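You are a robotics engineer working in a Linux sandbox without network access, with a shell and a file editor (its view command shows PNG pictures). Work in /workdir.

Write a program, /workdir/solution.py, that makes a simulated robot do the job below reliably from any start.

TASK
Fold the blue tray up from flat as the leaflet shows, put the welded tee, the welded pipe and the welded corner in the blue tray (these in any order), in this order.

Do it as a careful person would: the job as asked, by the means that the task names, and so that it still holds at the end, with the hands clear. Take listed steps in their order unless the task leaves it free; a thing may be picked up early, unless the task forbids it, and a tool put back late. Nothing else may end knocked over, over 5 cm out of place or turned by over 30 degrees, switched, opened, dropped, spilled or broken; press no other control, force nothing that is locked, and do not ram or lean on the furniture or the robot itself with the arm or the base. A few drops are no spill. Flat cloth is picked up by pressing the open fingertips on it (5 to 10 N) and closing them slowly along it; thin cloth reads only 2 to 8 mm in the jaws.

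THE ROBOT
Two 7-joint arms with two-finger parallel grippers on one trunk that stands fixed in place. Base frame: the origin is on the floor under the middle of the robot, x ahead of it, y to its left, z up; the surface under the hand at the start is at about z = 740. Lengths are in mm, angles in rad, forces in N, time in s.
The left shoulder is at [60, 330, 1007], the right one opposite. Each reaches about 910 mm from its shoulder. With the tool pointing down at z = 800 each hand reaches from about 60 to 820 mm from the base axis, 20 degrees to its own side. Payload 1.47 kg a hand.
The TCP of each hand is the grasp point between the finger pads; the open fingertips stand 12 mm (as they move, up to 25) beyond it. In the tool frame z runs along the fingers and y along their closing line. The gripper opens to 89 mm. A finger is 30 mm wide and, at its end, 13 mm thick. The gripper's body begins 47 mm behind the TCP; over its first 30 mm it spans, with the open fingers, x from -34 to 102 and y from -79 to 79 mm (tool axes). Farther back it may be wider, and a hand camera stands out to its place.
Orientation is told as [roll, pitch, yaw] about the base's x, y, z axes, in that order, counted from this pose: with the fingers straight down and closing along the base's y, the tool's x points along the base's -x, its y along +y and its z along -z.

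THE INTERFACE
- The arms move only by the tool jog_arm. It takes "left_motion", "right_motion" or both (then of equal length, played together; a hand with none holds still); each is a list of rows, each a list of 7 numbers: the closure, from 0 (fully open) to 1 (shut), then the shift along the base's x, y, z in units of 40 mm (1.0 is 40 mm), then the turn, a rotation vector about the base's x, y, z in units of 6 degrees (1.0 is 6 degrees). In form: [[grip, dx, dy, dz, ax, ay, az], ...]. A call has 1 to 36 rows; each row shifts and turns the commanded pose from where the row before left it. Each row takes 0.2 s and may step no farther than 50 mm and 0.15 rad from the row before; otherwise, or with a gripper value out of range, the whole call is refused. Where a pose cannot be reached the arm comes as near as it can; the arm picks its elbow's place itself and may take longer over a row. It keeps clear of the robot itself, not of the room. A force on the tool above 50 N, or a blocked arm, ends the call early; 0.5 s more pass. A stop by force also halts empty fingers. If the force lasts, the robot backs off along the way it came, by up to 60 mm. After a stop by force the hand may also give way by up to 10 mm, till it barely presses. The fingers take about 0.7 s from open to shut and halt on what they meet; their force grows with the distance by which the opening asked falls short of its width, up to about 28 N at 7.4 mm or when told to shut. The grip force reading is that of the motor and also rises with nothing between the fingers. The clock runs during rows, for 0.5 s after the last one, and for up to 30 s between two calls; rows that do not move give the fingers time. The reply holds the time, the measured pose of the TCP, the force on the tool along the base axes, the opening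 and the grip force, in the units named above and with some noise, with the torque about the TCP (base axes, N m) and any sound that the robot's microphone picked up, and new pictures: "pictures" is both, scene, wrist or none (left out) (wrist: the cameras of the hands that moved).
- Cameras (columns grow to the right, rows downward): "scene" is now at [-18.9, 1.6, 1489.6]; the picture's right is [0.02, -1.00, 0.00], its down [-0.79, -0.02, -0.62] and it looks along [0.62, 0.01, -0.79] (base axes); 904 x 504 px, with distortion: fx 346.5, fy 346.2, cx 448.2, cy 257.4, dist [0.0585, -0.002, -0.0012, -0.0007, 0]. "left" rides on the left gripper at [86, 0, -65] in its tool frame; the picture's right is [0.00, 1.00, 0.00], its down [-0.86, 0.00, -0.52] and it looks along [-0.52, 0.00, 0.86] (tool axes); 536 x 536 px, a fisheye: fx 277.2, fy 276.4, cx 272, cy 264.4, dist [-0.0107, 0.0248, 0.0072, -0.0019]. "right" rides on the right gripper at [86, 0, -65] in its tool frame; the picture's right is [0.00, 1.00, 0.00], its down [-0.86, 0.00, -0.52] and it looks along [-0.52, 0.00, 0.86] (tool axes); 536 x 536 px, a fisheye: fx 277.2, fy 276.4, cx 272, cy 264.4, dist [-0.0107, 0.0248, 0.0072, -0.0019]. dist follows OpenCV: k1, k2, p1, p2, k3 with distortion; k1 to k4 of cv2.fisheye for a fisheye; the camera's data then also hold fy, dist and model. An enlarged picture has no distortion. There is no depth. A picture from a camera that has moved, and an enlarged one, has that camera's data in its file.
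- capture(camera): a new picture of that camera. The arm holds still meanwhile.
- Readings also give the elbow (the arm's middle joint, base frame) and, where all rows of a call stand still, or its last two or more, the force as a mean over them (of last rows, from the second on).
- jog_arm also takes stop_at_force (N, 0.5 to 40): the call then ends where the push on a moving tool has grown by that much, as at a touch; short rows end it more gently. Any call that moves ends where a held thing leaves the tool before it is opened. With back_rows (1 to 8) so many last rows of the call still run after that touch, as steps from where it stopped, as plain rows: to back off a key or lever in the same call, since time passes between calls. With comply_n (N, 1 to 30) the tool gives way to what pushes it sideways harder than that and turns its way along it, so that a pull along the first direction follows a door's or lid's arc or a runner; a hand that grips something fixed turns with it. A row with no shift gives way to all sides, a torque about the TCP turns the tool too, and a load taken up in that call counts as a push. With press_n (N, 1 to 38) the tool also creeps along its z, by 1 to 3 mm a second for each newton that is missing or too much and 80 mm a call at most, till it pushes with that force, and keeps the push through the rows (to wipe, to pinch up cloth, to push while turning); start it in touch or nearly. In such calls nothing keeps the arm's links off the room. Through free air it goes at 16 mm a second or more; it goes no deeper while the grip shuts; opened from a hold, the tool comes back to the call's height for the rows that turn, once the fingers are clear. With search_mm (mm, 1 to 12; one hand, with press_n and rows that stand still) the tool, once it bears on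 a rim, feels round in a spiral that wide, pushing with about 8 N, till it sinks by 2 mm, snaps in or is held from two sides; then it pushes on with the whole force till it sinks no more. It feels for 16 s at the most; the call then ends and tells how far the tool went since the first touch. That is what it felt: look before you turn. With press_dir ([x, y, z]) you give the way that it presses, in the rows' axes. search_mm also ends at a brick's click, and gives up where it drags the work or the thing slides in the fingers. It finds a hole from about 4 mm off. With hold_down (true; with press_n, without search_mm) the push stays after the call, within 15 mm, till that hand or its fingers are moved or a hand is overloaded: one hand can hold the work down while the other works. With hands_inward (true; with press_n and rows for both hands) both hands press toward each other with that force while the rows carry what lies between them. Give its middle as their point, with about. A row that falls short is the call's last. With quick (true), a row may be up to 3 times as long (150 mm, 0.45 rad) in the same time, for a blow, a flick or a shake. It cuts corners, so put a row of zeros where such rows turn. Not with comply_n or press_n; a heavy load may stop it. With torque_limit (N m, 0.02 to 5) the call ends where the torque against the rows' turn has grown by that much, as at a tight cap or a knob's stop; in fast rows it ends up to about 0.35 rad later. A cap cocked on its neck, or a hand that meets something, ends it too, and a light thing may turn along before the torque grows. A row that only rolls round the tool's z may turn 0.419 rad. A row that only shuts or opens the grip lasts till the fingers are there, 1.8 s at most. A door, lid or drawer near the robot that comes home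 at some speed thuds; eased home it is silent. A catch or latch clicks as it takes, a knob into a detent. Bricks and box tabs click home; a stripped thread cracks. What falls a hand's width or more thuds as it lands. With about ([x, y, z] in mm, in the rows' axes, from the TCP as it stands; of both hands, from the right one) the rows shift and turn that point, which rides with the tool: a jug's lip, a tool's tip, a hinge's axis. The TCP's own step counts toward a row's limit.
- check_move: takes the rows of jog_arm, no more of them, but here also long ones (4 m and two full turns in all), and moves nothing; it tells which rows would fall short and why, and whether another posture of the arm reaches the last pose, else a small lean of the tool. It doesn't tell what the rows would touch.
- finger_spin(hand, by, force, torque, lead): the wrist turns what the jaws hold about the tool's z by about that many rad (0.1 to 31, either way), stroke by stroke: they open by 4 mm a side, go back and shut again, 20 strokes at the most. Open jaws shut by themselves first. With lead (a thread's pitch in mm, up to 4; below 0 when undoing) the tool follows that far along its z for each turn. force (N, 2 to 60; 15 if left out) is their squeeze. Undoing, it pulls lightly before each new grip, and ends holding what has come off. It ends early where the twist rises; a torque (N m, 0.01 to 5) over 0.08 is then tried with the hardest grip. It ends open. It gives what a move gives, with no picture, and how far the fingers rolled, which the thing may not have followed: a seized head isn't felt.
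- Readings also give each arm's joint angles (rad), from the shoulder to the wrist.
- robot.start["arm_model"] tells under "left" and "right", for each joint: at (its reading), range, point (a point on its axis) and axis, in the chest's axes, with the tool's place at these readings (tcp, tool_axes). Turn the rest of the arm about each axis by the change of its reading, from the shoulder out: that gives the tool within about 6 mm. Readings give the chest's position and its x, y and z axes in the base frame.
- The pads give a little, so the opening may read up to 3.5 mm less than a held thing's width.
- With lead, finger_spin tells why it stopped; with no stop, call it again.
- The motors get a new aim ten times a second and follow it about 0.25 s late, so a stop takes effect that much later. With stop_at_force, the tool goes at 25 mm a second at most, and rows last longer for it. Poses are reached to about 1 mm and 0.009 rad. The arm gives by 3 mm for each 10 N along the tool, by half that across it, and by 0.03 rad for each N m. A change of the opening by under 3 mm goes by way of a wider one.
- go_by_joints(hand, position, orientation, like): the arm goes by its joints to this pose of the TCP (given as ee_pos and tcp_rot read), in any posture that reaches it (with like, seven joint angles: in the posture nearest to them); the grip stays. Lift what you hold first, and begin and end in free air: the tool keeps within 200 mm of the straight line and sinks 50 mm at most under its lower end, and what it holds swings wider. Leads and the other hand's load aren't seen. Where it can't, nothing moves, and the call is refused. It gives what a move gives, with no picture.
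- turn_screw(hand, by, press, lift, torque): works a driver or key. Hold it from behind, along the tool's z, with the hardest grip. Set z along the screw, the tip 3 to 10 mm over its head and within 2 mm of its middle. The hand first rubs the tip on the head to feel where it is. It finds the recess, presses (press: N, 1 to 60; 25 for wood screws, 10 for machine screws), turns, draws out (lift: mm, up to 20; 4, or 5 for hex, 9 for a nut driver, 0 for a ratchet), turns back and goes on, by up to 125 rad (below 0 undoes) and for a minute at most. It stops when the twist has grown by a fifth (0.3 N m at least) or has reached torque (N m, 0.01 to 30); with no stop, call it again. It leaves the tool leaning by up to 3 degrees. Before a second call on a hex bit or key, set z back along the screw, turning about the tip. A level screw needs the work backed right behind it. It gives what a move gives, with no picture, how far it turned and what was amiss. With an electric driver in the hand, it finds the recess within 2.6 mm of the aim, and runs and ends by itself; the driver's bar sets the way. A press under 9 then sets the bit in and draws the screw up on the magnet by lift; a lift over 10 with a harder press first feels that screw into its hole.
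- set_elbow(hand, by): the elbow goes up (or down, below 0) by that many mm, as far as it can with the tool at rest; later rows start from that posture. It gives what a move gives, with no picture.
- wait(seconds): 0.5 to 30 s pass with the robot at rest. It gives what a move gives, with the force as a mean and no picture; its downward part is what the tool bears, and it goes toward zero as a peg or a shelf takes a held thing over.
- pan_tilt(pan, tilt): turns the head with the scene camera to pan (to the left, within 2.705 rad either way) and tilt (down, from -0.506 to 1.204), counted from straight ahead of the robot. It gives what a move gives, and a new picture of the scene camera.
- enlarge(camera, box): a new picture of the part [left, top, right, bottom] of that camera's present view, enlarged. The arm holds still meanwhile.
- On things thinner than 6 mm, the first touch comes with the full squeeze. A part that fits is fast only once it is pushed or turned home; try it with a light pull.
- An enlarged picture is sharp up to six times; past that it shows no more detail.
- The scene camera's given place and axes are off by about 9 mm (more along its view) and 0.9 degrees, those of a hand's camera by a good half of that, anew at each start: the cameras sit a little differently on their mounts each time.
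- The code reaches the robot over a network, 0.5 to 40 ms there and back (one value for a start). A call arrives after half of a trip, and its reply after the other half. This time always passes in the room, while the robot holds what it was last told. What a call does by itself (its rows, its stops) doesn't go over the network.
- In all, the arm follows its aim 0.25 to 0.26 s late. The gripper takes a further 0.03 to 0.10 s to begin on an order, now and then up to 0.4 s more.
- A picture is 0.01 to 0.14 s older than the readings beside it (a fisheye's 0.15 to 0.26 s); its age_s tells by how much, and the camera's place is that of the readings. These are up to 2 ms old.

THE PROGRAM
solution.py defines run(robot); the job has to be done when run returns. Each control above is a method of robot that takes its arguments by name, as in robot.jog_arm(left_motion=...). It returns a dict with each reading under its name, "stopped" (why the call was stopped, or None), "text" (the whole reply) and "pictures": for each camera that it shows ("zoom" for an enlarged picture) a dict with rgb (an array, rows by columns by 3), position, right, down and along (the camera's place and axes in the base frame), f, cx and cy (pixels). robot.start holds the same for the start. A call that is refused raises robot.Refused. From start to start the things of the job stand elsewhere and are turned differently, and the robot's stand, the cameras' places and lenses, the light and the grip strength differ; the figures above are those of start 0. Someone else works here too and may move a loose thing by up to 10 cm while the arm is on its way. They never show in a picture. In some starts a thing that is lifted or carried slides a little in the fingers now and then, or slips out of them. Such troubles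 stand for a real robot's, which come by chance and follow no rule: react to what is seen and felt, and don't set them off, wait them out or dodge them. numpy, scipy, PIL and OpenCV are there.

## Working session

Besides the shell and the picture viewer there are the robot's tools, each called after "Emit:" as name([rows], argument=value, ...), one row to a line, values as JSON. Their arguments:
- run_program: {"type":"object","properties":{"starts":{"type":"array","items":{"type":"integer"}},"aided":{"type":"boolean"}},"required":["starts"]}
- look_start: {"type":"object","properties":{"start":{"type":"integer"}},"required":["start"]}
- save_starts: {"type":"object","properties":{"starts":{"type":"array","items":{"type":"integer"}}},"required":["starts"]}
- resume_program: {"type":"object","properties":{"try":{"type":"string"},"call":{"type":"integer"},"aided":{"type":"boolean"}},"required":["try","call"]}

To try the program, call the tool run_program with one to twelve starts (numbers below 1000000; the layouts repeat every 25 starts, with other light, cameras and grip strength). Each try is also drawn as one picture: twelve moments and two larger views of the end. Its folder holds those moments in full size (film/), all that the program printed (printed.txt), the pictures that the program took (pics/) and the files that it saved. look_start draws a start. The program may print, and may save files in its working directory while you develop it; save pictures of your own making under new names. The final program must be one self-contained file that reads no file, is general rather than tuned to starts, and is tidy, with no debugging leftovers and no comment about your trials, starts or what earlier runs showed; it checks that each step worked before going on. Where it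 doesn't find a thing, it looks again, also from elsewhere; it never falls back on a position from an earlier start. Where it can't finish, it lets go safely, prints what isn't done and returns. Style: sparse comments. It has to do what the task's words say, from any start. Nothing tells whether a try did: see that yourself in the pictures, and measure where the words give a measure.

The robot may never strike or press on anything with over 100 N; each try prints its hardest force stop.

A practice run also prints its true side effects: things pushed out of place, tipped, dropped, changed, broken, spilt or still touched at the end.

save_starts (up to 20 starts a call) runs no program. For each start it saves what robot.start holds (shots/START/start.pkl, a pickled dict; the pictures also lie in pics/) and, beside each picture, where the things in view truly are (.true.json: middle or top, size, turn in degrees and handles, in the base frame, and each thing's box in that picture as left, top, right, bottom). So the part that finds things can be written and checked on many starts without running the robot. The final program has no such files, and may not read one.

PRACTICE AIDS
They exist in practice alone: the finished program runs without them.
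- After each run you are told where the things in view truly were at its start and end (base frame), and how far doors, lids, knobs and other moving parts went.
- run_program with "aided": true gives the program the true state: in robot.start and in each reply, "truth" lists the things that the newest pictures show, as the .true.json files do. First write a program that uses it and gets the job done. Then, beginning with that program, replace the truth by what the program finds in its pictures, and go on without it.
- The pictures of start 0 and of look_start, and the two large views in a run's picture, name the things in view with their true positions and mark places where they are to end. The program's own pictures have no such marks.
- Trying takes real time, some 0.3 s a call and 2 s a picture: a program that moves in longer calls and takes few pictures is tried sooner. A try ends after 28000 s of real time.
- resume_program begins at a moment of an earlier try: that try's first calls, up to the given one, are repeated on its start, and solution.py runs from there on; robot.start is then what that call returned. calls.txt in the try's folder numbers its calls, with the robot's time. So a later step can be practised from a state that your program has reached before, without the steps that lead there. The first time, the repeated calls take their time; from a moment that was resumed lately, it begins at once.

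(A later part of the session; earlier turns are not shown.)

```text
truly, at the start (base frame, mm): blue tray middle [546.0, -150.0, 741.0], turned 66.0 degrees; welded tee middle [499.0, 212.0, 758.0], turned 131.0 degrees; blue tray inside top [543.0, -148.0, 743.0], turned 66.0 degrees; welded pipe middle [448.0, -465.0, 760.0], turned 59.0 degrees; welded corner middle [760.0, -407.0, 758.0], turned -121.0 degrees; blue tray left inner wall middle [462.0, -341.0, 741.0], turned to 0.0 degrees (shut 90.0, open 0.0); blue tray right back ear middle [513.0, 13.0, 741.0], turned to 0.0 degrees (shut 90.0, open 0.0); blue tray left wall top middle [475.0, -310.0, 741.0], turned to 0.0 degrees (shut 90.0, open 0.0); blue tray left back ear middle [403.0, -234.0, 741.0], turned to 0.0 degrees (shut 90.0, open 0.0); blue tray left outer wall middle [490.0, -278.0, 741.0], turned to 0.0 degrees (shut 90.0, open 0.0); blue tray back wall middle [457.0, -110.0, 741.0], turned to 0.0 degrees (shut 90.0, open 0.0); blue tray left front ear middle [580.0, -312.0, 741.0], turned to 0.0 degrees (shut 90.0, open 0.0); blue tray right outer wall middle [603.0, -22.0, 741.0], turned to 0.0 degrees (shut 90.0, open 0.0); blue tray right wall top middle [618.0, 10.0, 741.0], turned to 0.0 degrees (shut 90.0, open 0.0); blue tray right inner wall middle [631.0, 41.0, 741.0], turned to 0.0 degrees (shut 90.0, open 0.0)
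truly, at the end (base frame, mm): blue tray middle [480.0, 92.0, 741.0], turned 88.0 degrees; welded tee middle [486.0, 153.0, 761.0], turned 88.0 degrees; blue tray inside top [476.0, 92.0, 743.0], turned 88.0 degrees; welded pipe middle [481.0, 91.0, 763.0], turned 163.0 degrees; welded corner middle [479.0, 33.0, 761.0], turned -93.0 degrees; blue tray right wall top middle [484.0, 197.0, 805.0], turned to 83.3 degrees (shut 90.0, open 0.0); blue tray right back ear middle [445.0, 198.0, 774.0], turned to 89.5 degrees (shut 90.0, open 0.0); blue tray right outer wall middle [484.0, 200.0, 773.0], turned to 89.6 degrees (shut 90.0, open 0.0); blue tray right inner wall middle [484.0, 193.0, 774.0], turned to 96.0 degrees (shut 90.0, open 0.0); blue tray right front ear middle [523.0, 195.0, 774.0], turned to 89.5 degrees (shut 90.0, open 0.0); blue tray back wall middle [411.0, 94.0, 773.0], turned to 85.6 degrees (shut 90.0, open 0.0); long apron middle [604.0, -801.0, 767.0], turned 0.0 degrees; blue tray front wall middle [549.0, 89.0, 773.0], turned to 85.7 degrees (shut 90.0, open 0.0)
truly, parts that move: blue tray left inner wall turns from 90 (shut) to 0 (open) degrees: 0 at the start, 0 to 137.6 on the way, 95.5 at the end; blue tray right back ear turns from 90 (shut) to 0 (open) degrees: 0 at the start, -5.1 to 152 on the way, 89.5 at the end; blue tray left wall top turns from 90 (shut) to 0 (open) degrees: 0 at the start, 0 to 85 on the way, 83.9 at the end; blue tray left back ear turns from 90 (shut) to 0 (open) degrees: 0 at the start, -5.1 to 154.8 on the way, 89.5 at the end; blue tray left outer wall turns from 90 (shut) to 0 (open) degrees: 0 at the start, -0.4 to 90.4 on the way, 89.6 at the end; blue tray back wall turns from 90 (shut) to 0 (open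) degrees: 0 at the start, -0.2 to 138.3 on the way, 85.6 at the end; blue tray left front ear turns from 90 (shut) to 0 (open) degrees: 0 at the start, -7.4 to 164.1 on the way, 89.5 at the end; blue tray right outer wall turns from 90 (shut) to 0 (open) degrees: 0 at the start, -0.1 to 90.4 on the way, 89.6 at the end

start 423: the program ran to its end; ended at 1041 s after 550 calls; force stops 0; side effects: none; picture: runs/104_start423/film.png
truly, at the start (base frame, mm): blue tray middle [602.0, 44.0, 741.0], turned -122.0 degrees; welded tee middle [503.0, 324.0, 758.0], turned 70.0 degrees; blue tray inside top [606.0, 42.0, 743.0], turned -122.0 degrees; welded pipe middle [770.0, -210.0, 760.0], turned 68.0 degrees; welded corner middle [608.0, -288.0, 758.0], turned 113.0 degrees; blue tray left front ear middle [592.0, 210.0, 741.0], turned to 0.0 degrees (shut 90.0, open 0.0); blue tray right inner wall middle [491.0, -133.0, 741.0], turned to 0.0 degrees (shut 90.0, open 0.0); blue tray front wall middle [519.0, 97.0, 741.0], turned to 0.0 degrees (shut 90.0, open 0.0); blue tray right wall top middle [509.0, -104.0, 741.0], turned to 0.0 degrees (shut 90.0, open 0.0); blue tray left outer wall middle [677.0, 163.0, 741.0], turned to 0.0 degrees (shut 90.0, open 0.0); blue tray right back ear middle [612.0, -121.0, 741.0], turned to 0.0 degrees (shut 90.0, open 0.0); blue tray left wall top middle [695.0, 192.0, 741.0], turned to 0.0 degrees (shut 90.0, open 0.0); blue tray right outer wall middle [528.0, -74.0, 741.0], turned to 0.0 degrees (shut 90.0, open 0.0); blue tray left inner wall middle [713.0, 221.0, 741.0], turned to 0.0 degrees (shut 90.0, open 0.0); blue tray right front ear middle [448.0, -18.0, 741.0], turned to 0.0 degrees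 (shut 90.0, open 0.0); blue tray left back ear middle [756.0, 107.0, 741.0], turned to 0.0 degrees (shut 90.0, open 0.0)
truly, at the end (base frame, mm): blue tray middle [486.0, 71.0, 741.0], turned -89.0 degrees; welded tee middle [488.0, 127.0, 761.0], turned 90.0 degrees; blue tray inside top [490.0, 71.0, 743.0], turned -89.0 degrees; welded pipe middle [489.0, 70.0, 763.0], turned 145.0 degrees; welded corner middle [488.0, 14.0, 761.0], turned -179.0 degrees; blue tray left wall top middle [485.0, 176.0, 805.0], turned to 78.6 degrees (shut 90.0, open 0.0); blue tray left outer wall middle [485.0, 179.0, 773.0], turned to 89.6 degrees (shut 90.0, open 0.0); blue tray left front ear middle [447.0, 176.0, 773.0], turned to 89.6 degrees (shut 90.0, open 0.0); blue tray left inner wall middle [485.0, 172.0, 775.0], turned to 100.7 degrees (shut 90.0, open 0.0); long apron middle [604.0, -701.0, 767.0], turned 0.0 degrees; blue tray left back ear middle [522.0, 176.0, 773.0], turned to 89.6 degrees (shut 90.0, open 0.0); long apron middle [604.0, -747.0, 767.0], turned 0.0 degrees; long rib middle [604.0, -793.0, 767.0], turned 0.0 degrees
truly, parts that move: blue tray left front ear turns from 90 (shut) to 0 (open) degrees: 0 at the start, -4.9 to 153 on the way, 89.6 at the end; blue tray right inner wall turns from 90 (shut) to 0 (open) degrees: 0 at the start, 0 to 135.9 on the way, 94.1 at the end; blue tray front wall turns from 90 (shut) to 0 (open) degrees: 0 at the start, -0.5 to 138.3 on the way, 87.5 at the end; blue tray right wall top turns from 90 (shut) to 0 (open) degrees: 0 at the start, 0 to 86 on the way, 85.3 at the end; blue tray left outer wall turns from 90 (shut) to 0 (open) degrees: 0 at the start, -0.1 to 90.4 on the way, 89.6 at the end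; blue tray right back ear turns from 90 (shut) to 0 (open) degrees: 0 at the start, -5.1 to 153.8 on the way, 89.6 at the end; blue tray left wall top turns from 90 (shut) to 0 (open) degrees: 0 at the start, -0.2 to 81 on the way, 78.6 at the end; blue tray right outer wall turns from 90 (shut) to 0 (open) degrees: 0 at the start, -0.3 to 90.5 on the way, 89.6 at the end

start 424: the program ran to its end; ended at 1027 s after 555 calls; force stops 0; side effects: none; picture: runs/104_start424/film.png
truly, at the start (base frame, mm): blue tray middle [568.0, -25.0, 741.0], turned -109.0 degrees; welded tee middle [654.0, 246.0, 758.0], turned 16.0 degrees; blue tray inside top [571.0, -27.0, 743.0], turned -109.0 degrees; welded pipe middle [720.0, -265.0, 760.0], turned 105.0 degrees; welded corner middle [491.0, -327.0, 758.0], turned -20.0 degrees; blue tray left front ear middle [520.0, 134.0, 741.0], turned to 0.0 degrees (shut 90.0, open 0.0); blue tray right inner wall middle [500.0, -223.0, 741.0], turned to 0.0 degrees (shut 90.0, open 0.0); blue tray front wall middle [475.0, 7.0, 741.0], turned to 0.0 degrees (shut 90.0, open 0.0); blue tray right wall top middle [511.0, -191.0, 741.0], turned to 0.0 degrees (shut 90.0, open 0.0); blue tray right front ear middle [432.0, -121.0, 741.0], turned to 0.0 degrees (shut 90.0, open 0.0); blue tray right outer wall middle [522.0, -158.0, 741.0], turned to 0.0 degrees (shut 90.0, open 0.0); blue tray left outer wall middle [613.0, 107.0, 741.0], turned to 0.0 degrees (shut 90.0, open 0.0); blue tray left wall top middle [625.0, 140.0, 741.0], turned to 0.0 degrees (shut 90.0, open 0.0); blue tray left inner wall middle [636.0, 172.0, 741.0], turned to 0.0 degrees (shut 90.0, open 0.0); blue tray right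 back ear middle [615.0, -184.0, 741.0], turned to 0.0 degrees (shut 90.0, open 0.0); blue tray left back ear middle [703.0, 71.0, 741.0], turned to 0.0 degrees (shut 90.0, open 0.0)
truly, at the end (base frame, mm): blue tray middle [481.0, 34.0, 741.0], turned -89.0 degrees; welded tee middle [480.0, 87.0, 761.0], turned 91.0 degrees; blue tray inside top [485.0, 34.0, 743.0], turned -89.0 degrees; welded pipe middle [480.0, 35.0, 763.0], turned 179.0 degrees; welded corner middle [484.0, -25.0, 761.0], turned -89.0 degrees; blue tray left wall top middle [479.0, 139.0, 805.0], turned to 82.4 degrees (shut 90.0, open 0.0); blue tray left outer wall middle [479.0, 142.0, 773.0], turned to 89.6 degrees (shut 90.0, open 0.0); blue tray left front ear middle [440.0, 138.0, 774.0], turned to 89.5 degrees (shut 90.0, open 0.0); blue tray left inner wall middle [479.0, 135.0, 774.0], turned to 96.9 degrees (shut 90.0, open 0.0); blue tray left back ear middle [518.0, 139.0, 774.0], turned to 89.6 degrees (shut 90.0, open 0.0); long apron middle [604.0, -751.0, 767.0], turned 0.0 degrees; blue tray right wall top middle [482.0, -72.0, 805.0], turned to 85.8 degrees (shut 90.0, open 0.0); long apron middle [604.0, -797.0, 767.0], turned 0.0 degrees; blue tray right outer wall middle [482.0, -75.0, 773.0], turned to 89.5 degrees (shut 90.0, open 0.0); blue tray right front ear middle [443.0, -72.0, 774.0], turned to 89.5 degrees (shut 90.0, open 0.0)
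truly, parts that move: blue tray left front ear turns from 90 (shut) to 0 (open) degrees: 0 at the start, 0 to 152.8 on the way, 89.5 at the end; blue tray right inner wall turns from 90 (shut) to 0 (open) degrees: 0 at the start, -0.1 to 134.2 on the way, 93.5 at the end; blue tray front wall turns from 90 (shut) to 0 (open) degrees: 0 at the start, -0.3 to 132 on the way, 85.4 at the end; blue tray right wall top turns from 90 (shut) to 0 (open) degrees: 0 at the start, -0.4 to 86.7 on the way, 85.8 at the end; blue tray right front ear turns from 90 (shut) to 0 (open) degrees: 0 at the start, 0 to 151 on the way, 89.5 at the end; blue tray right outer wall turns from 90 (shut) to 0 (open) degrees: 0 at the start, -0.2 to 90.4 on the way, 89.5 at the end; blue tray left outer wall turns from 90 (shut) to 0 (open) degrees: 0 at the start, -0.1 to 90.5 on the way, 89.6 at the end; blue tray left wall top turns from 90 (shut) to 0 (open) degrees: 0 at the start, -0.4 to 85.1 on the way, 82.4 at the end
```

```bash
cd /workdir; grep -n "not where it was" -B32 -A30 solution.py | head -150; ls runs/104_start415/pics | head -80 | tr '\n' ' '
```

```text
1453-        x = front + 170 if front < 345 else min(front + 110, max(500, front + 85))
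1454-        goal, now = vec(max(x, 470), 40, 0), self.tray.pose()
1455-        count = int(max(abs(now[2]) / 12, norm(goal[:2] - now[:2]) / 40)) + 1
1456-        return np.linspace(now, goal, count + 1)
1457-
1458-    def in_the_way(self, place, stations, margin=0):
1459-        rooms = [(station, SLIDING_ROOM) for station in stations] + [(stations[-1], FOLDING_ROOM)]
1460-        return any(np.all(np.abs(Thing(*station).local(place)[:2]) < vec(*half) + margin)
1461-                   for station, halves in rooms for half in halves)
1462-
1463-    def parking_place(self, hand, part, stations):
1464-        """The nearest free place out of the blank's way, else one from where the other hand can take the part on."""
1465-        others = cloud(self.things(*[p for p in self.parts if p.name != part.name]))
1466-        places = [place for place in (vec(x, y, TABLE) for x in range(360, 720, 20) for y in range(-610, 611, 20))
1467-                  if self.table.margin(place) > 55 and 330 < norm(place - shoulder(hand)) < 630
1468-                  and norm((others - place)[:, :2]).min() > 65]
1469-        places = ([place for place in places if not self.in_the_way(place, stations, 15)]
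1470-                  or [place for place in places if place[1] * SIDE[hand] < -25])
1471-        if not places:
1472-            raise Trouble(f'no room to put the {part.name} aside')
1473-        place = min(places, key=lambda place: norm(place - part.centre))
1474-        swing = heading(place - shoulder(hand)) - heading(part.centre - shoulder(hand))
1475-        return part.moved(*place[:2], part.yaw + swing)
1476-
1477-    def shift_part(self, part, stations=None):
1478-        """Puts a part in the tray, or aside if the blank has stations to pass or the part is too far off for that."""
1479-        hand, others = nearer_hand(part.centre), [p for p in self.parts if p is not part]
1480-        hover(self.arms, hand, part.centre, 130, self.things(*self.parts))
1481-        views = [self.eyes.around(hand, [part.centre], 75, 0.8)]
1482-        part = max(climb(part, views, (4, 2, 1, 0.5)), read_part([part.name], part.centre, views),
1483-                   key=lambda p: likeness(p, views))
1484-        if coverage(part, views) < 0.7:
1485:            raise Trouble(f'the {part.name} is not where it was')
1486-        grasp = plan_grasp(self.arms, hand, part, self.things(*others))
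1487-        aside = stations is not None or grasp.lean
1488-        if aside:
1489-            goal = self.parking_place(hand, part, self.stations()[-1:] if stations is None else stations)
1490-        else:
1491-            goal = goal_in_tray(hand, grasp, self.tray, self.inside)
1492-        pick(self.arms, hand, grasp)
1493-        bring(self.arms, hand, grasp, goal, 0 if aside else CARD)
1494-        if not aside:
1495-            self.inside.append(goal)
1496-
1497-    def place_blank(self):
1498-        for _ in range(12):
1499-            self.survey()
1500-            stations = self.stations()
1501-            blocking = [part for part in self.parts if self.in_the_way(part.centre, stations)]
1502-            if blocking:
1503-                self.attempt(self.shift_part, min(blocking, key=lambda part: part.centre[0]), stations)
1504-            elif np.any(np.abs(stations[-1] - stations[0]) > (8, 20, 4)):
1505-                self.attempt(carry, self.arms, self.tray, stations[1:])
1506-                self.tray = self.tray.moved(*stations[-1])
1507-            else:
1508-                return
1509-        raise GiveUp('the blank could not be slid to a place to fold it')
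1510-
1511-    def close_end(self, hand):
1512-        arms, tray, end, other = self.arms, self.tray, SIDE[hand], OTHER[hand]
1513-        (hold_end if -end in self.locked else brace_ears)(arms, tray, other)
1514-        clicks = arms.clicks
1515-        pinched = (pinch_end if tray.bend['outer', end] > 80 else roll_end)(arms, tray, hand)
000_left.json 000_left.png 000_right.json 000_right.png 000_scene.json 000_scene.png 008_scene.json 008_scene.png 009_zoom.json 009_zoom.png 010_zoom.json 010_zoom.png 012_zoom.json 012_zoom.png 013_zoom.json 013_zoom.png 014_zoom.json 014_zoom.png 035_zoom.json 035_zoom.png 036_zoom.json 036_zoom.png 038_zoom.json 038_zoom.png 039_zoom.json 039_zoom.png 040_zoom.json 040_zoom.png 041_zoom.json 041_zoom.png 042_zoom.json 042_zoom.png 043_zoom.json 043_zoom.png 046_zoom.json 046_zoom.png 048_zoom.json 048_zoom.png 055_zoom.json 055_zoom.png 057_zoom.json 057_zoom.png 062_zoom.json 062_zoom.png 064_zoom.json 064_zoom.png 065_zoom.json 065_zoom.png 066_zoom.json 066_zoom.png 068_zoom.json 068_zoom.png 069_zoom.json 069_zoom.png 070_zoom.json 070_zoom.png 071_zoom.json 071_zoom.png 072_zoom.json 072_zoom.png 073_zoom.json 073_zoom.png 074_zoom.json 074_zoom.png 077_zoom.json 077_zoom.png 096_zoom.json 096_zoom.png 097_zoom.json 097_zoom.png 098_zoom.json 098_zoom.png 099_zoom.json 099_zoom.png 101_zoom.json 101_zoom.png 102_zoom.json 102_zoom.png 103_zoom.json 103_zoom.png 
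```

View /workdir/runs/104_start415/film.png

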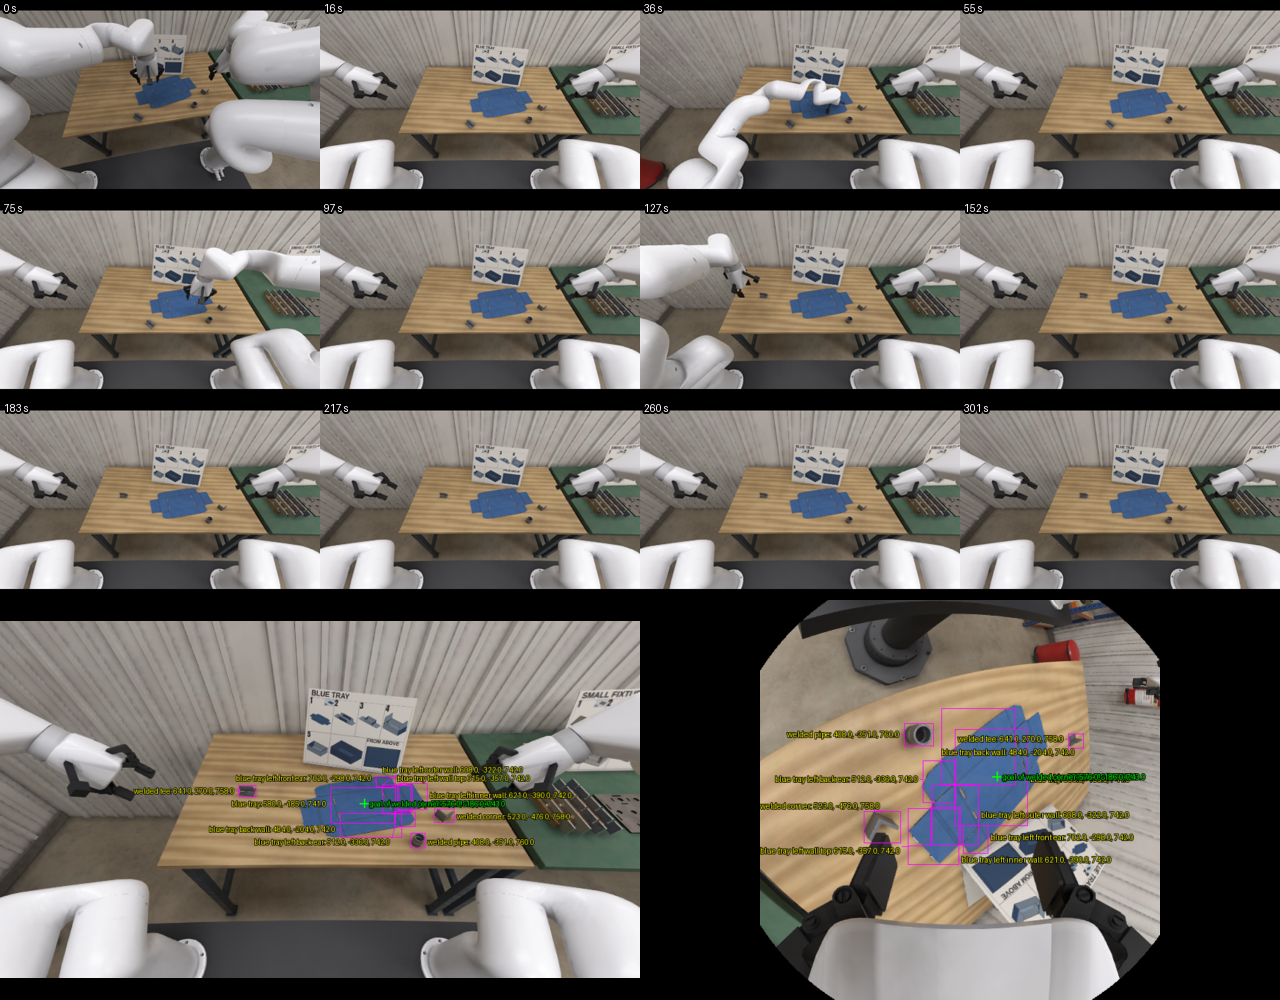

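```bash
cd /workdir; cat src/e_parts.py; cat src/f_job.py
```

```text
class Grasp:
    """A way to hold a part: the point between the fingertips, the hand's yaw, and its lean about the closing line."""

    def __init__(self, part, point, yaw, lean, width):
        self.part, self.yaw, self.lean, self.width = part, yaw, lean, width
        self.point = point + UP * 15 * abs(sin(lean))

    def pose(self, gap, lift=0, part=None):
        """The waypoint with the fingers a gap wider than the part, which may lie elsewhere."""
        part = part or self.part
        rot = rz(self.yaw + part.yaw - self.part.yaw) @ ry(self.lean) @ DOWN
        place = tip_at(part.at(*self.part.local(self.point)) + UP * lift, rot, closure(self.width))[0]
        return place, rot, 1 if gap is None else closure(self.width + gap)


def cloud(things):
    return np.vstack([thing.points() for thing in things])


def hover(arms, hand, place, height, things):
    """Brings a hand's camera over a place, or as near to that as it safely can."""
    way = (place - shoulder(hand)) * (1, 1, 0)
    rot = rz(heading(way) + 20 * SIDE[hand]) @ DOWN
    poses = [(shoulder(hand) + way / norm(way) * reach + UP * height, rot, 0)
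             for reach in np.arange(min(norm(way), 620), 0, -20)]
    pose = next(pose for pose in poses if clearance(pose, cloud(things)) > 15)
    arms.move(hand, (pose[0] + UP * 50, rot, 0), pose, *STILL * 2)


def plan_grasp(arms, hand, part, things):
    """The most upright grasp that the arm reaches and that leaves room round the hand."""
    points, options = cloud(things), []
    for point, line, width in part.grasps():
        yaw = wrist_yaw(hand, point, line)
        outward = cos(yaw - heading(point - shoulder(hand)))
        for lean in (0, 15, 30, 40):
            grasp = Grasp(part, point, yaw, -lean * np.sign(outward), width)
            room = min(clearance(grasp.pose(24, lift), points) for lift in (0, 25, 50, 90))
            options.append((lean + 0.15 * width - 5 * abs(outward) + 6 * max(0, 12 - room), grasp))
    for _, grasp in sorted(options, key=lambda option: option[0]):
        if arms.reaches(hand, grasp.pose(24, 90), grasp.pose(24)):
            return grasp
    raise Trouble(f'the {part.name} is out of reach')


def pick(arms, hand, grasp):
    arms.move(hand, grasp.pose(24, 90), grasp.pose(24, 45))
    arms.settle(hand)
    arms.move(hand, grasp.pose(24, 40))
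    if arms.feel(hand, grasp.pose(24)[0], 6) > 6:
        raise Trouble(f'the fingers met something over the {grasp.part.name}')
    arms.move(hand, (None, None, closure(grasp.width + 6)), (None, None, 1), *STILL * 3)
    if not grasp.width - 4.5 < arms.width(hand) < grasp.width + 8:
        raise Trouble(f'no {grasp.part.name} between the fingers')


def bring(arms, hand, grasp, goal, floor):
    """Lifts the held part over everything and sets it down gently as the goal shows it."""
    halfway = goal.moved(*(grasp.part.centre[:2] + goal.centre[:2]) / 2, (grasp.part.yaw + goal.yaw) / 2)
    ways = ([grasp.pose(None, 90)], [grasp.pose(None, 90, halfway), grasp.pose(None, 90, goal)],
            [grasp.pose(None, floor + 25, goal)])
    for way in ways:
        if not arms.move(hand, *way, step=20, swing=0.1, carrying=True) or arms.width(hand) < max(2, grasp.width - 8):
            raise Trouble(f'the {grasp.part.name} slipped out of the fingers')
    arms.feel(hand, grasp.pose(None, floor - 2, goal)[0], 3)
    arms.move(hand, (None, None, closure(grasp.width + 14)), *STILL * 2)
    arms.move(hand, (arms.aim[hand][0] + UP * 100, None, None), step=25)


def goal_in_tray(hand, grasp, tray, inside):
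    """Where in the tray the held part goes: with most room for it and for the hand, the pipe nearest the middle."""
    def room(goal):
        gaps = [clearance(grasp.pose(14, CARD, goal), cloud([tray] + inside)),
                *((HALF_WIDTH - 2, HALF_LENGTH - 8) - np.abs(tray.local(goal.points())[:, :2]).max(axis=0)),
                *(norm(goal.points()[::4, None] - other.points()[::4]).min() for other in inside)]
        return min(*gaps, 10) - 0.05 * abs(abs(tray.local(goal.centre)[1]) - 56 * (goal.name != 'pipe'))

    goals = [grasp.part.moved(*tray.at(x, y, 0)[:2],
                              grasp.part.yaw - grasp.yaw + wrist_yaw(hand, tray.at(x, y, 0), tray.yaw + line))
             for x in (0, -20, 20) for y in SIDE[hand] * vec(56, 28, 0, -28, -56) for line in (0, 90)]
    return max(goals, key=room)


# Half sizes of the rectangles round the blank that have to be free of parts while it is slid and while it is folded.
SLIDING_ROOM = ((170, 205), (105, 320), (210, 110))
FOLDING_ROOM = ((175, 205), (100, 370), (210, 110))
# Freeing the blank is given up after so many pushes without gain, or so many seconds.
PATIENCE, LONGEST = 3, 1000


class Job:
    def __init__(self, robot):
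        self.arms = Arms(robot)
        self.eyes = Eyes(self.arms)
        self.tray = self.table = self.leaflet_home = None
        self.parts, self.inside = [], []
        self.locked = set()

    def look(self):
        self.arms.rest(*HANDS)
        self.tray = self.eyes.measure(self.tray)

    def glance(self):
        """Finds the flat blank, the table and the leaflet; looks again if the blank has moved meanwhile."""
        self.arms.rest(*HANDS)
        for _ in range(4):
            self.tray = self.eyes.calibrate(self.eyes.search(Tray(0, 0, 0)), roving=())
            view = self.eyes.wide()
            self.table = Table(view)
            if norm(climb(self.tray, [view], (16, 8, 4)).centre - self.tray.centre) < 25:
                return

    def survey(self):
        """Finds the table, the leaflet and the parts that are not in the tray."""
        self.look()
        self.table = Table(self.eyes.wide())
        missing = [name for name in PRISMS if all(name != part.name for part in self.inside)]
        self.parts = self.eyes.find_parts(self.table, self.things(), missing)

    def things(self, *parts):
        return [self.tray, *parts] + ([self.table.leaflet] if self.table.leaflet else [])

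    def attempt(self, step, *args):
        """Runs a step. If it goes wrong, the fingers let go and the hands rise."""
        try:
            step(*args)
            return True
        except Trouble as trouble:
            print(f'{step.__name__}: {trouble}')
            self.arms.withdraw()
            return False

    def caught(self):
        """How deep the blank reaches under the leaflet; None if it lies clear of it."""
        points = under(self.tray, self.table.leaflet) if self.table.leaflet else ()
        return points[:, 0].max() if len(points) else None

    def tidy_leaflet(self):
        """Puts the leaflet back if freeing the blank has moved it, unless the blank has come to lie in its place."""
        for _ in range(3):
            leaflet, home = self.table.leaflet, self.leaflet_home
            if not (leaflet and home and apart(leaflet, home, 30, 12)):
                return
            if self.caught() is not None:
                self.attempt(Catch(self.arms, self.tray, leaflet).drag, home)
            elif not len(under(self.tray, home)):
                self.attempt(put_back, self.arms, leaflet, home)
            self.glance()

    def free_blank(self):
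        """If the blank is caught under the leaflet: draws both nearer and pushes the leaflet back, while that gains."""
        self.glance()
        least, idle, drags = np.inf, 0, 0
        while (depth := self.caught()) is not None:
            leaflet = self.table.leaflet
            home = self.leaflet_home = self.leaflet_home or leaflet
            if depth < least - 3:
                least, idle = depth, 0
            astray = depth > least + 15 or apart(leaflet, home, 240, 40)
            if astray or idle >= PATIENCE or self.arms.state['clock'] > LONGEST:
                break
            catch, near = Catch(self.arms, self.tray, leaflet), home.shifted(-np.clip(depth + 20, 28, 70) * home.rot[:, 0])
            if drags < 2 and apart(leaflet, near, 25, 8):
                self.attempt(catch.drag, near)
                drags += 1
            else:
                self.attempt(catch.push, home)
                idle, drags = idle + 1, 0
            self.glance()
            if not self.table.leaflet:
                raise GiveUp('the leaflet is out of sight and may still hold the blank')
        self.tidy_leaflet()
        if self.caught() is not None:
            raise GiveUp('the blank stays caught under the leaflet')

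    def stations(self):
        """The poses through which the blank slides to where both hands can work on it."""
        front = self.table.front(40)
        x = front + 170 if front < 345 else min(front + 110, max(500, front + 85))
        goal, now = vec(max(x, 470), 40, 0), self.tray.pose()
        count = int(max(abs(now[2]) / 12, norm(goal[:2] - now[:2]) / 40)) + 1
        return np.linspace(now, goal, count + 1)

    def in_the_way(self, place, stations, margin=0):
        rooms = [(station, SLIDING_ROOM) for station in stations] + [(stations[-1], FOLDING_ROOM)]
        return any(np.all(np.abs(Thing(*station).local(place)[:2]) < vec(*half) + margin)
                   for station, halves in rooms for half in halves)

    def parking_place(self, hand, part, stations):
        """The nearest free place out of the blank's way, else one from where the other hand can take the part on."""
        others = cloud(self.things(*[p for p in self.parts if p.name != part.name]))
        places = [place for place in (vec(x, y, TABLE) for x in range(360, 720, 20) for y in range(-610, 611, 20))
                  if self.table.margin(place) > 55 and 330 < norm(place - shoulder(hand)) < 630
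                  and norm((others - place)[:, :2]).min() > 65]
        places = ([place for place in places if not self.in_the_way(place, stations, 15)]
                  or [place for place in places if place[1] * SIDE[hand] < -25])
        if not places:
            raise Trouble(f'no room to put the {part.name} aside')
        place = min(places, key=lambda place: norm(place - part.centre))
        swing = heading(place - shoulder(hand)) - heading(part.centre - shoulder(hand))
        return part.moved(*place[:2], part.yaw + swing)

    def shift_part(self, part, stations=None):
        """Puts a part in the tray, or aside if the blank has stations to pass or the part is too far off for that."""
        hand, others = nearer_hand(part.centre), [p for p in self.parts if p is not part]
        hover(self.arms, hand, part.centre, 130, self.things(*self.parts))
        views = [self.eyes.around(hand, [part.centre], 75, 0.8)]
        part = max(climb(part, views, (4, 2, 1, 0.5)), read_part([part.name], part.centre, views),
                   key=lambda p: likeness(p, views))
        if coverage(part, views) < 0.7:
            raise Trouble(f'the {part.name} is not where it was')
        grasp = plan_grasp(self.arms, hand, part, self.things(*others))
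        aside = stations is not None or grasp.lean
        if aside:
            goal = self.parking_place(hand, part, self.stations()[-1:] if stations is None else stations)
        else:
            goal = goal_in_tray(hand, grasp, self.tray, self.inside)
        pick(self.arms, hand, grasp)
        bring(self.arms, hand, grasp, goal, 0 if aside else CARD)
        if not aside:
            self.inside.append(goal)

    def place_blank(self):
        for _ in range(12):
            self.survey()
            stations = self.stations()
            blocking = [part for part in self.parts if self.in_the_way(part.centre, stations)]
            if blocking:
                self.attempt(self.shift_part, min(blocking, key=lambda part: part.centre[0]), stations)
            elif np.any(np.abs(stations[-1] - stations[0]) > (8, 20, 4)):
                self.attempt(carry, self.arms, self.tray, stations[1:])
                self.tray = self.tray.moved(*stations[-1])
            else:
                return
        raise GiveUp('the blank could not be slid to a place to fold it')

    def close_end(self, hand):
        arms, tray, end, other = self.arms, self.tray, SIDE[hand], OTHER[hand]
        (hold_end if -end in self.locked else brace_ears)(arms, tray, other)
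        clicks = arms.clicks
        pinched = (pinch_end if tray.bend['outer', end] > 80 else roll_end)(arms, tray, hand)
        let_go(arms, other)
        if pinched:
            press_home(arms, tray, hand)
        if arms.clicks > clicks:
            self.locked.add(end)
        leave_end(arms, hand)

    def next_fold(self, tried):
        """The step that the tray needs next, with its arguments, and the bends that it should leave."""
        bend, given = self.tray.bend, (self.arms, self.tray)
        self.locked = {end for end in self.locked if bend['outer', end] > 80}
        ends = [((self.close_end, hand), {(name, end): 90 for name in ('outer', 'strip', 'inner')}, end)
                for hand, end in SIDE.items() if end not in self.locked]
        for step, expected, end in ends:
            if bend['outer', end] > 25:
                return step, expected
        if not self.locked:
            if min(bend['wall', s] for s in SIGNS) < 6:
                return (prise_walls, *given, tried[prise_walls]), {('wall', s): 11 for s in SIGNS}
            for hand, side in SIDE.items():
                if bend['wall', side] < 65:
                    return (raise_wall, *given, hand), {('wall', side): 82}
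        for hand, end in SIDE.items():
            sides = [s for s in (-1, 1) if bend['ear', s, end] < (84 if tried[fold_ears] < 6 else 70)]
            if sides:
                return (fold_ears, *given, hand, sides), {('ear', s, end): 90 for s in sides}
        if not self.locked:
            if min(self.tray.flap(e) for e in SIGNS) < 7:
                return (prise_flaps, *given, tried[prise_flaps]), {('inner', e): 13 for e in SIGNS}
            if min(bend['wall', s] for s in SIGNS) < 79.5 and tried[tuck_walls] < 2:
                return (tuck_walls, *given, 'left', SIGNS), {('wall', s): 82 for s in SIGNS}
        return ends[0][:2] if ends else (None, None)

    def fold(self):
        tried = Counter()
        while True:
            step, expected = self.next_fold(tried)
            if not step:
                return
            tried[step[0]] += 1
            if tried[step[0]] > 8:
                raise GiveUp(f'{step[0].__name__} failed again and again')
            if self.attempt(*step):
                self.tray = self.tray.bent(expected)
            self.look()

    def check_inside(self):
        """Looks down into the tray and notes which parts lie there."""
        hover(self.arms, 'left', self.tray.at(40, 0, 0), 190, self.things())
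        view = self.eyes.around('left', self.tray.solids(), 10, 0.8)
        self.inside = read_contents(self.tray, view, self.inside)

    def fill(self):
        for _ in range(12):
            self.survey()
            if self.parts:
                if self.attempt(self.shift_part, min(self.parts, key=lambda part: part.centre[0])):
                    continue
            self.attempt(self.check_inside)
            if len(self.inside) == len(PRISMS):
                return
        raise GiveUp('not all parts were found and moved')

    def work(self):
        self.arms.rest(*HANDS)
        self.eyes.turn_head(0, 0.9)
        self.free_blank()
        self.tray = self.eyes.calibrate(Tray(*self.tray.pose()))
        self.place_blank()
        self.tidy_leaflet()
        self.tray = self.eyes.calibrate(self.tray)
        self.fold()
        self.fill()


def run(robot):
    job = Job(robot)
    try:
        job.work()
    except (GiveUp, Trouble, robot.Refused) as reason:
        job.arms.withdraw()
        left = ['folding the tray'] * (len(job.locked) < 2)
        left += [f'the {name}' for name in PRISMS if all(name != part.name for part in job.inside)]
        print(f'Not done: {", ".join(left)} ({reason}).')
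    with suppress(GiveUp):
        job.arms.rest(*HANDS)
```

```bash
cd /workdir; grep -n "def find_parts" -A42 src/c_eyes.py; grep -n "def read_part\b\|def read_part(" -A22 src/c_see.py; grep -n "def coverage" -A14 src/c_see.py;  grep -n "def likeness" -A14 src/c_see.py; grep -n "def spots\|def blobs\|def dark" -A25 src/c_see.py | head -70; sed -n '140,175p' runs/104_start415/calls.txt | cut -c1-150
python - <<'E'
import glob,json,numpy as np
from PIL import Image
fs=sorted(glob.glob('runs/104_start415/pics/*.png'))
fs=[f for f in fs if 138<=int(f.split('/')[-1][:3])<=175][:20]
W=Image.new('RGB',(1500,1200))
from PIL import ImageDraw
for i,f in enumerate(fs):
    im=Image.open(f).convert('RGB'); im.thumbnail((300,300)); ImageDraw.Draw(im).text((2,2),f.split('/')[-1],fill=(255,0,0)); W.paste(im,(i%5*300,i//5*300))
W.save('/tmp/m415.png')
E
```

```text
71:    def find_parts(self, table, known, names):
72-        """With both hands at rest: those of the named parts that lie on the table."""
73-        parts, names, checked = [], list(names), []
74-        for camera in CAMERAS:
75-            wide = self.wide(camera) if names else None
76-            while names and (places := [place for place in table.blobs(wide, known + parts)
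77-                                        if all(norm(place - other) > 10 for other in checked)]):
78-                checked.append(place := places[0])
79-                views = [self.around(c, [place], 70, 0.8) for c in ('scene', nearer_hand(place))]
80-                part = read_part(names, place, views)
81-                if coverage(part, views) > 0.6 and all(norm(part.centre - p.centre) > 25 for p in parts):
82-                    parts.append(part)
83-                    names.remove(part.name)
84-        return parts
192:def read_part(names, point, views):
193-    """Which of the parts lies near a point, and how."""
194-    def merit(part):
195-        return likeness(part, views) * (1 if part.usual else 0.93)
196-
197-    tries = []
198-    for name in names:
199-        for roll in PRISMS[name][2]:
200-            start = climb(Part(name, roll, *point[:2], 0), views, (8,))
201-            turned = [climb(start.shifted((0, 0, yaw)), views, (4,)) for yaw in range(0, 360, 45)]
202-            tries += [climb(part, views, (2, 1)) for part in sorted(turned, key=merit)[-2:]]
203-    return climb(max(tries, key=merit), views, (1, 0.5))
204-
205-
206-def read_contents(tray, view, expected):
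207-    """The parts that a view from above shows in the tray, trying first those that were put there."""
208-    area = view.areas['steel']
209-    area[view.silhouette([np.array([tray.at(s * 62, e * 99, z) for s in SIGNS for e in SIGNS for z in (0, 30)])]) == 0] = -1
210-    found, expected = [], list(expected)
211-    while names := [name for name in PRISMS if all(name != part.name for part in found)]:
212-        if expected:
213-            part = climb(expected.pop(), [view], (8, 4, 2, 1))
214-            if coverage(part, [view]) < 0.33:
138:def coverage(thing, views):
139-    """The share of the model's picture that has the thing's colour."""
140-    return np.mean(np.hstack([v.areas[thing.colour][v.silhouette(thing.solids()) > 0] > 0 for v in views] + [False]))
141-
142-
143-def climb(thing, views, sizes):
144-    """Shifts and turns a model, by steps of these sizes, till it fits best."""
145-    best, steps = likeness(thing, views), np.diag([1, 1, 57 / thing.radius])
146-    for size in sizes:
147-        before = None
148-        while best != before:
149-            before = best
150-            for step in size * np.vstack([steps, -steps]):
151-                other = thing.shifted(step)
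152-                score = likeness(other, views)
132:def likeness(thing, views):
133-    """The area of the thing's own colour that its model covers, less the other area that it covers."""
134-    solids = thing.solids()
135-    return sum(cv2.sumElems(v.areas[thing.colour] * v.silhouette(solids))[0] * v.grain ** 2 for v in views)
136-
137-
138-def coverage(thing, views):
139-    """The share of the model's picture that has the thing's colour."""
140-    return np.mean(np.hstack([v.areas[thing.colour][v.silhouette(thing.solids()) > 0] > 0 for v in views] + [False]))
141-
142-
143-def climb(thing, views, sizes):
144-    """Shifts and turns a model, by steps of these sizes, till it fits best."""
145-    best, steps = likeness(thing, views), np.diag([1, 1, 57 / thing.radius])
146-    for size in sizes:
262:    def blobs(self, view, known):
263-        """The places on the table where a view shows steel that no known thing accounts for, the largest first."""
264-        size = np.ones([int(7 / view.grain) | 1] * 2)
265-        hidden = cv2.dilate(view.silhouette([solid for thing in known for solid in thing.solids()]), size)
266-        mask = cv2.morphologyEx(np.uint8((view.areas['steel'] > 0) & (hidden == 0)), cv2.MORPH_OPEN, size)
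267-        _, _, stats, middles = cv2.connectedComponentsWithStats(mask)
268-        areas = stats[:, cv2.CC_STAT_AREA] * view.grain ** 2
269-        places = [view.ground(middles[i] / view.shrink, 18) for i in np.argsort(-areas) if i and 100 < areas[i] < 12000]
270-        return [place for place in places if self.margin(place) > 5]
140 192.8 s go_by_joints
141 193.8 s jog_arm
142 193.8 s enlarge
143 193.8 s enlarge
144 193.9 s enlarge
145 199.0 s enlarge
146 199.4 s enlarge
147 199.5 s enlarge
148 199.6 s enlarge
149 201.2 s enlarge
150 201.2 s enlarge
151 201.9 s enlarge
152 202.0 s enlarge
153 205.2 s jog_arm
154 205.2 s enlarge
155 207.4 s jog_arm
156 209.2 s go_by_joints
157 210.1 s jog_arm
158 210.1 s enlarge
159 210.1 s enlarge
160 210.2 s enlarge
161 214.2 s enlarge
162 214.6 s enlarge
163 214.7 s enlarge
164 214.7 s enlarge
165 215.8 s enlarge
166 215.9 s enlarge
167 216.8 s enlarge
168 216.9 s enlarge
169 219.9 s jog_arm
170 219.9 s enlarge
171 222.0 s jog_arm
172 223.6 s go_by_joints
173 224.5 s jog_arm
174 224.5 s enlarge
175 224.6 s enlarge
```

View /tmp/m415.png

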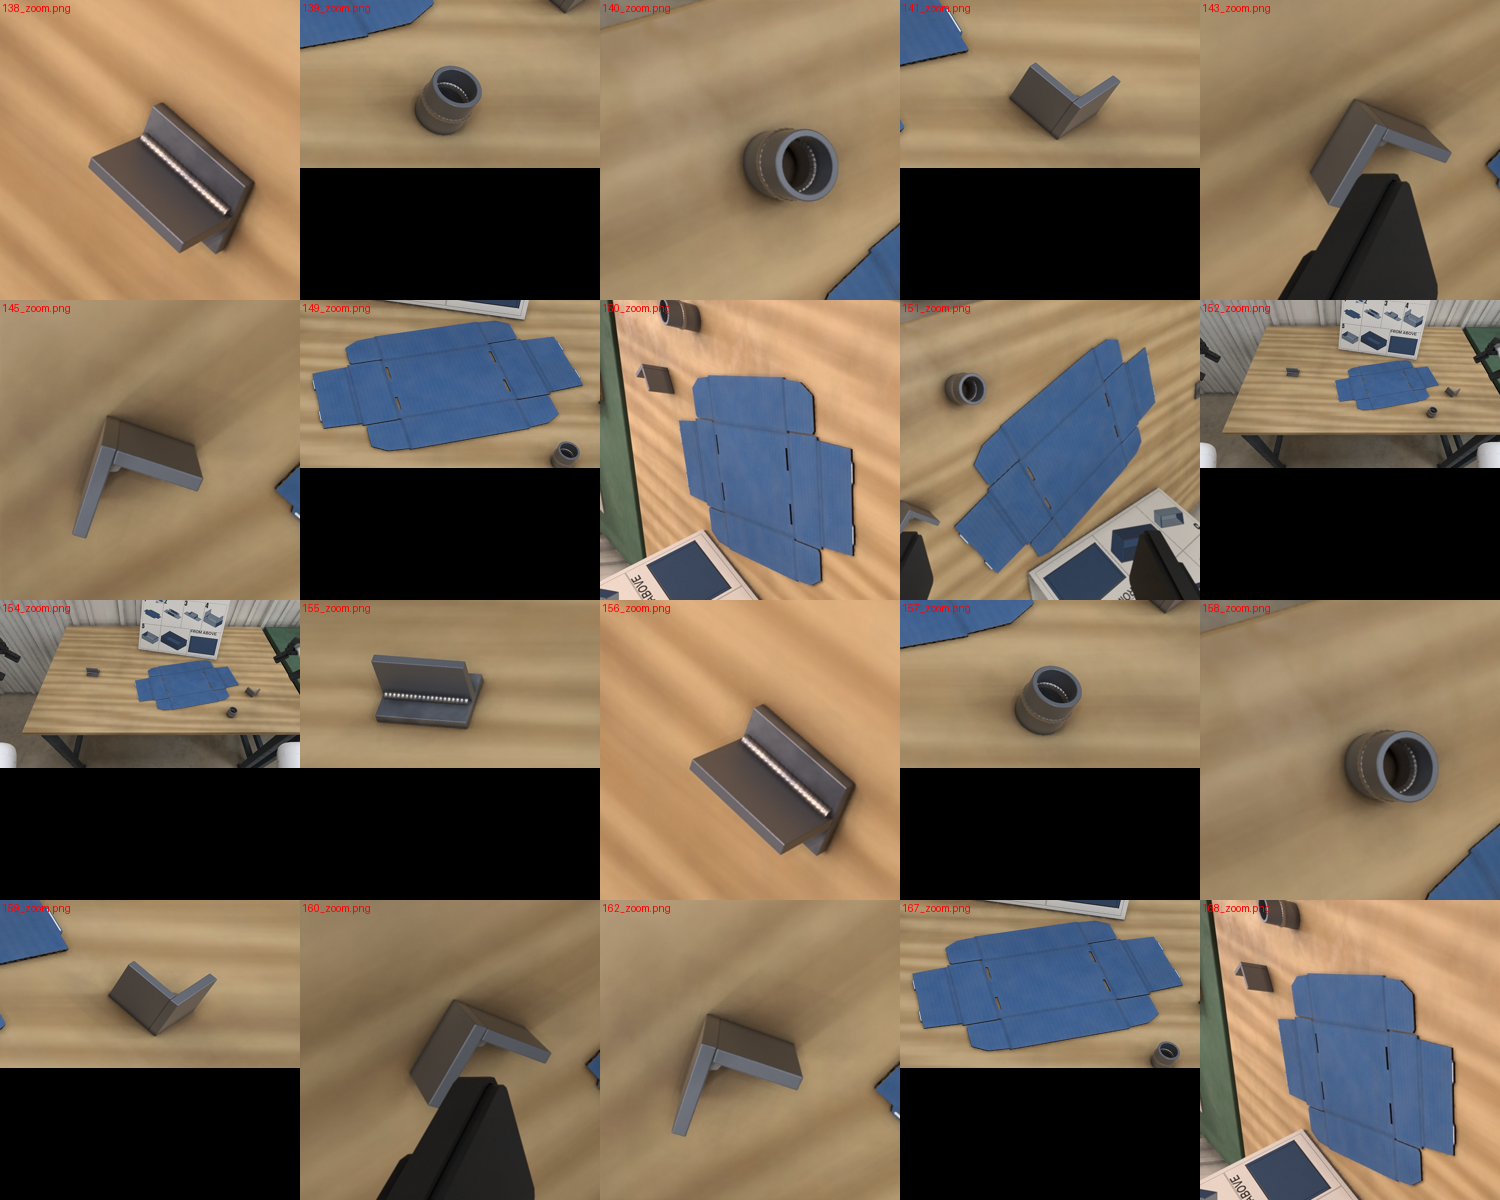

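```bash
cd /workdir; grep -n "^class View" -A62 src/c_see.py; grep -n "def around" -A18 src/c_eyes.py; grep -n "def view\|def take\|def wide" -A12 src/c_eyes.py | head -40; cat runs/104_start415/pics/145_zoom.json; grep -n "class Part" -A14 src/*.py | head -30; grep -n "^PRISMS" -A10 src/*.py
```

```text
10:class View:
11-    """An undistorted picture of the place round a point, corrected by its camera's error: a turn and a shift."""
12-
13-    def __init__(self, camera, picture, error, point, grain):
14-        self.camera, self.picture, self.grain = camera, picture, grain
15-        self.correct(error)
16-        self.pixel = (point - self.place) @ self.axes[2] / picture['f']
17-        self.shrink = self.pixel / grain
18-        rgb = cv2.GaussianBlur(picture['rgb'].astype(np.float32), (0, 0), 0.8)
19-        self.light = rgb.sum(axis=2) + 30
20-        self.tint = rgb[..., 2] - rgb[..., 0]
21-        self.blue = self.tint / self.light
22-        hue = self.tint / (self.light - 20)
23-        grey = (hue - min(np.percentile(hue, 15), -0.12) - 0.058) / 0.04
24-        self.bright = self.light / np.percentile(self.light[hue <= np.percentile(hue, 30)], 70)
25-        self.classes = {'blue': (self.blue - 0.1) / 0.05,
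26-                        'wood': np.minimum(-grey, (self.bright - 0.66) / 0.1),
27-                        'paper': np.minimum(grey, (self.bright - 0.8) / 0.1),
28-                        'steel': np.minimum(np.minimum(grey, (0.15 - hue) / 0.03), (0.95 - self.bright) / 0.1)}
29-        self.areas = {name: cv2.resize(np.clip(self.classes[name], -1, 1), None, None, self.shrink, self.shrink,
30-                                       cv2.INTER_AREA) for name in ('blue', 'steel')}
31-
32-    def correct(self, error):
33-        self.axes = turn(np.radians(error[:3])) @ camera_axes(self.picture)
34-        self.place = self.picture['position'] + error[3:] @ self.axes
35-
36-    def project(self, points):
37-        local = (points - self.place) @ self.axes.T
38-        centre = self.picture['cx'], self.picture['cy']
39-        return local[..., :2] / np.maximum(local[..., 2:], 1) * self.picture['f'] + centre
40-
41-    def ground(self, pixel, height):
42-        """The point that a pixel shows, at that height over the table."""
43-        ray = vec(*(vec(*pixel) - (self.picture['cx'], self.picture['cy'])), self.picture['f']) @ self.axes
44-        return self.place + ray * (TABLE + height - self.place[2]) / ray[2]
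45-
46-    def silhouette(self, solids):
47-        mask = np.zeros(self.areas['blue'].shape, np.uint8)
48-        for solid in solids:
49-            corners = np.int32(np.clip((self.project(solid) + 0.5) * self.shrink - 0.5, -3000, 3000) * 16)
50-            cv2.fillConvexPoly(mask, cv2.convexHull(corners), 1, shift=4)
51-        return mask
52-
53-    @staticmethod
54-    def read(image, pixels):
55-        """The image at these pixels, NaN outside it."""
56-        values = map_coordinates(image, [pixels[..., 1].ravel(), pixels[..., 0].ravel()], order=1, cval=np.nan)
57-        return values.reshape(pixels.shape[:-1])
58-
59-
60-def rim_points(view, frames, names):
61-    """The rims of the faces that the panels turn to a camera: points, and the ways that their sides run and face."""
62-    points, runs, outs = [], [], []
63-    for name in names:
64-        (origin, axes), samples = frames[name], RIMS[name[0]]
65-        face = np.sign((view.place - origin) @ axes[2]) * CARD / 2
66-        points.append(origin + samples[:, :2] @ axes[:2] + face * axes[2])
67-        runs.append(samples[:, 2:] @ axes[:2])
68-        outs.append(samples[:, 2:] @ [-axes[1], axes[0]])
69-    return np.vstack(points), np.vstack(runs), np.vstack(outs)
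70-
71-
72-def visible_rims(view, frames, names):
35:    def around(self, camera, points, margin, grain=2.0):
36-        shifts = margin * np.vstack([np.eye(3), -np.eye(3)])
37-        return self.zoom(camera, np.vstack([np.vstack(points) + shift for shift in shifts]), grain)
38-
39-    def wide(self, camera='scene'):
40-        return self.zoom(camera, np.array([(x, y, TABLE) for x in (310, 950) for y in (-620, 620)]))
41-
42-    def search(self, tray):
43-        """Looks for the tray all over the table."""
44-        views = [self.wide()]
45-        tries = (tray.moved(x, y, yaw) for x in range(400, 800, 40) for y in range(-360, 361, 40) for yaw in range(-90, 90, 15))
46-        return climb(max(tries, key=lambda t: likeness(t, views)), views, (16, 8, 4, 2))
47-
48-    def measure(self, tray):
49-        """With both hands at rest: where the tray is and how it is bent, starting from what is expected."""
50-        for _ in range(4):
51-            views = [self.around(camera, tray.solids(), 35) for camera in CAMERAS]
52-            start, tray = tray, read_tray(tray, views)
53-            if coverage(tray, views) < 0.75:
39:    def wide(self, camera='scene'):
40-        return self.zoom(camera, np.array([(x, y, TABLE) for x in (310, 950) for y in (-620, 620)]))
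41-
42-    def search(self, tray):
43-        """Looks for the tray all over the table."""
44-        views = [self.wide()]
45-        tries = (tray.moved(x, y, yaw) for x in range(400, 800, 40) for y in range(-360, 361, 40) for yaw in range(-90, 90, 15))
46-        return climb(max(tries, key=lambda t: likeness(t, views)), views, (16, 8, 4, 2))
47-
48-    def measure(self, tray):
49-        """With both hands at rest: where the tray is and how it is bent, starting from what is expected."""
50-        for _ in range(4):
51-            views = [self.around(camera, tray.solids(), 35) for camera in CAMERAS]
{"position": [461.3, -425.4, 933.4], "right": [0.6084, 0.7937, 0.0021], "down": [0.68, -0.5226, 0.5143], "along": [0.4093, -0.3115, -0.8576], "f": 887.3, "cx": 247.5, "cy": 430.6, "age_s": 0.198}src/b_tray.py:122:class Part(Thing):
src/b_tray.py-123-    colour, radius = 'steel', 25
src/b_tray.py-124-
src/b_tray.py-125-    def __init__(self, name, roll, x, y, yaw):
src/b_tray.py-126-        super().__init__(x, y, yaw)
src/b_tray.py-127-        self.name, self.roll = name, roll
src/b_tray.py-128-        self.length, profile, rolls = PRISMS[name]
src/b_tray.py-129-        self.usual = roll == rolls[0]
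src/b_tray.py-130-        lie = np.eye(3) if roll is None else rx(90) @ rz(roll)
src/b_tray.py-131-        pieces = [np.array([(*corner, z) for corner in piece for z in (-self.length / 2, self.length / 2)]) @ lie.T
src/b_tray.py-132-                  for piece in profile]
src/b_tray.py-133-        low, high = np.vstack(pieces).min(axis=0), np.vstack(pieces).max(axis=0)
src/b_tray.py-134-        self.pieces = [piece - ((low[0] + high[0]) / 2, 0, low[2]) for piece in pieces]
src/b_tray.py-135-        self.height = high[2] - low[2]
src/b_tray.py-136-
src/b_tray.py:115:PRISMS = {'tee': (56, [rectangle(-20, -18, 20, -12), rectangle(-3, -12, 3, 18)], (0, 119.5, None)),
src/b_tray.py-116-          'pipe': (40, [[(16.2 * cos(a), 16.2 * sin(a)) for a in range(0, 360, 20)]], (None, 0)),
src/b_tray.py-117-          'corner': (36, [rectangle(-20, -20, 20, -14), rectangle(-20, -14, -14, 20)], (None, 0, 225))}
src/b_tray.py-118-LEAVES = {'tee': [(0, 6, 0, 6)], 'corner': [(9, -17, 90, 6), (-17, 9, 0, 6)],
src/b_tray.py-119-          'pipe': [(0, 0, yaw, 32) for yaw in range(0, 180, 30)]}
src/b_tray.py-120-
src/b_tray.py-121-
src/b_tray.py-122-class Part(Thing):
src/b_tray.py-123-    colour, radius = 'steel', 25
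src/b_tray.py-124-
src/b_tray.py-125-    def __init__(self, name, roll, x, y, yaw):
```

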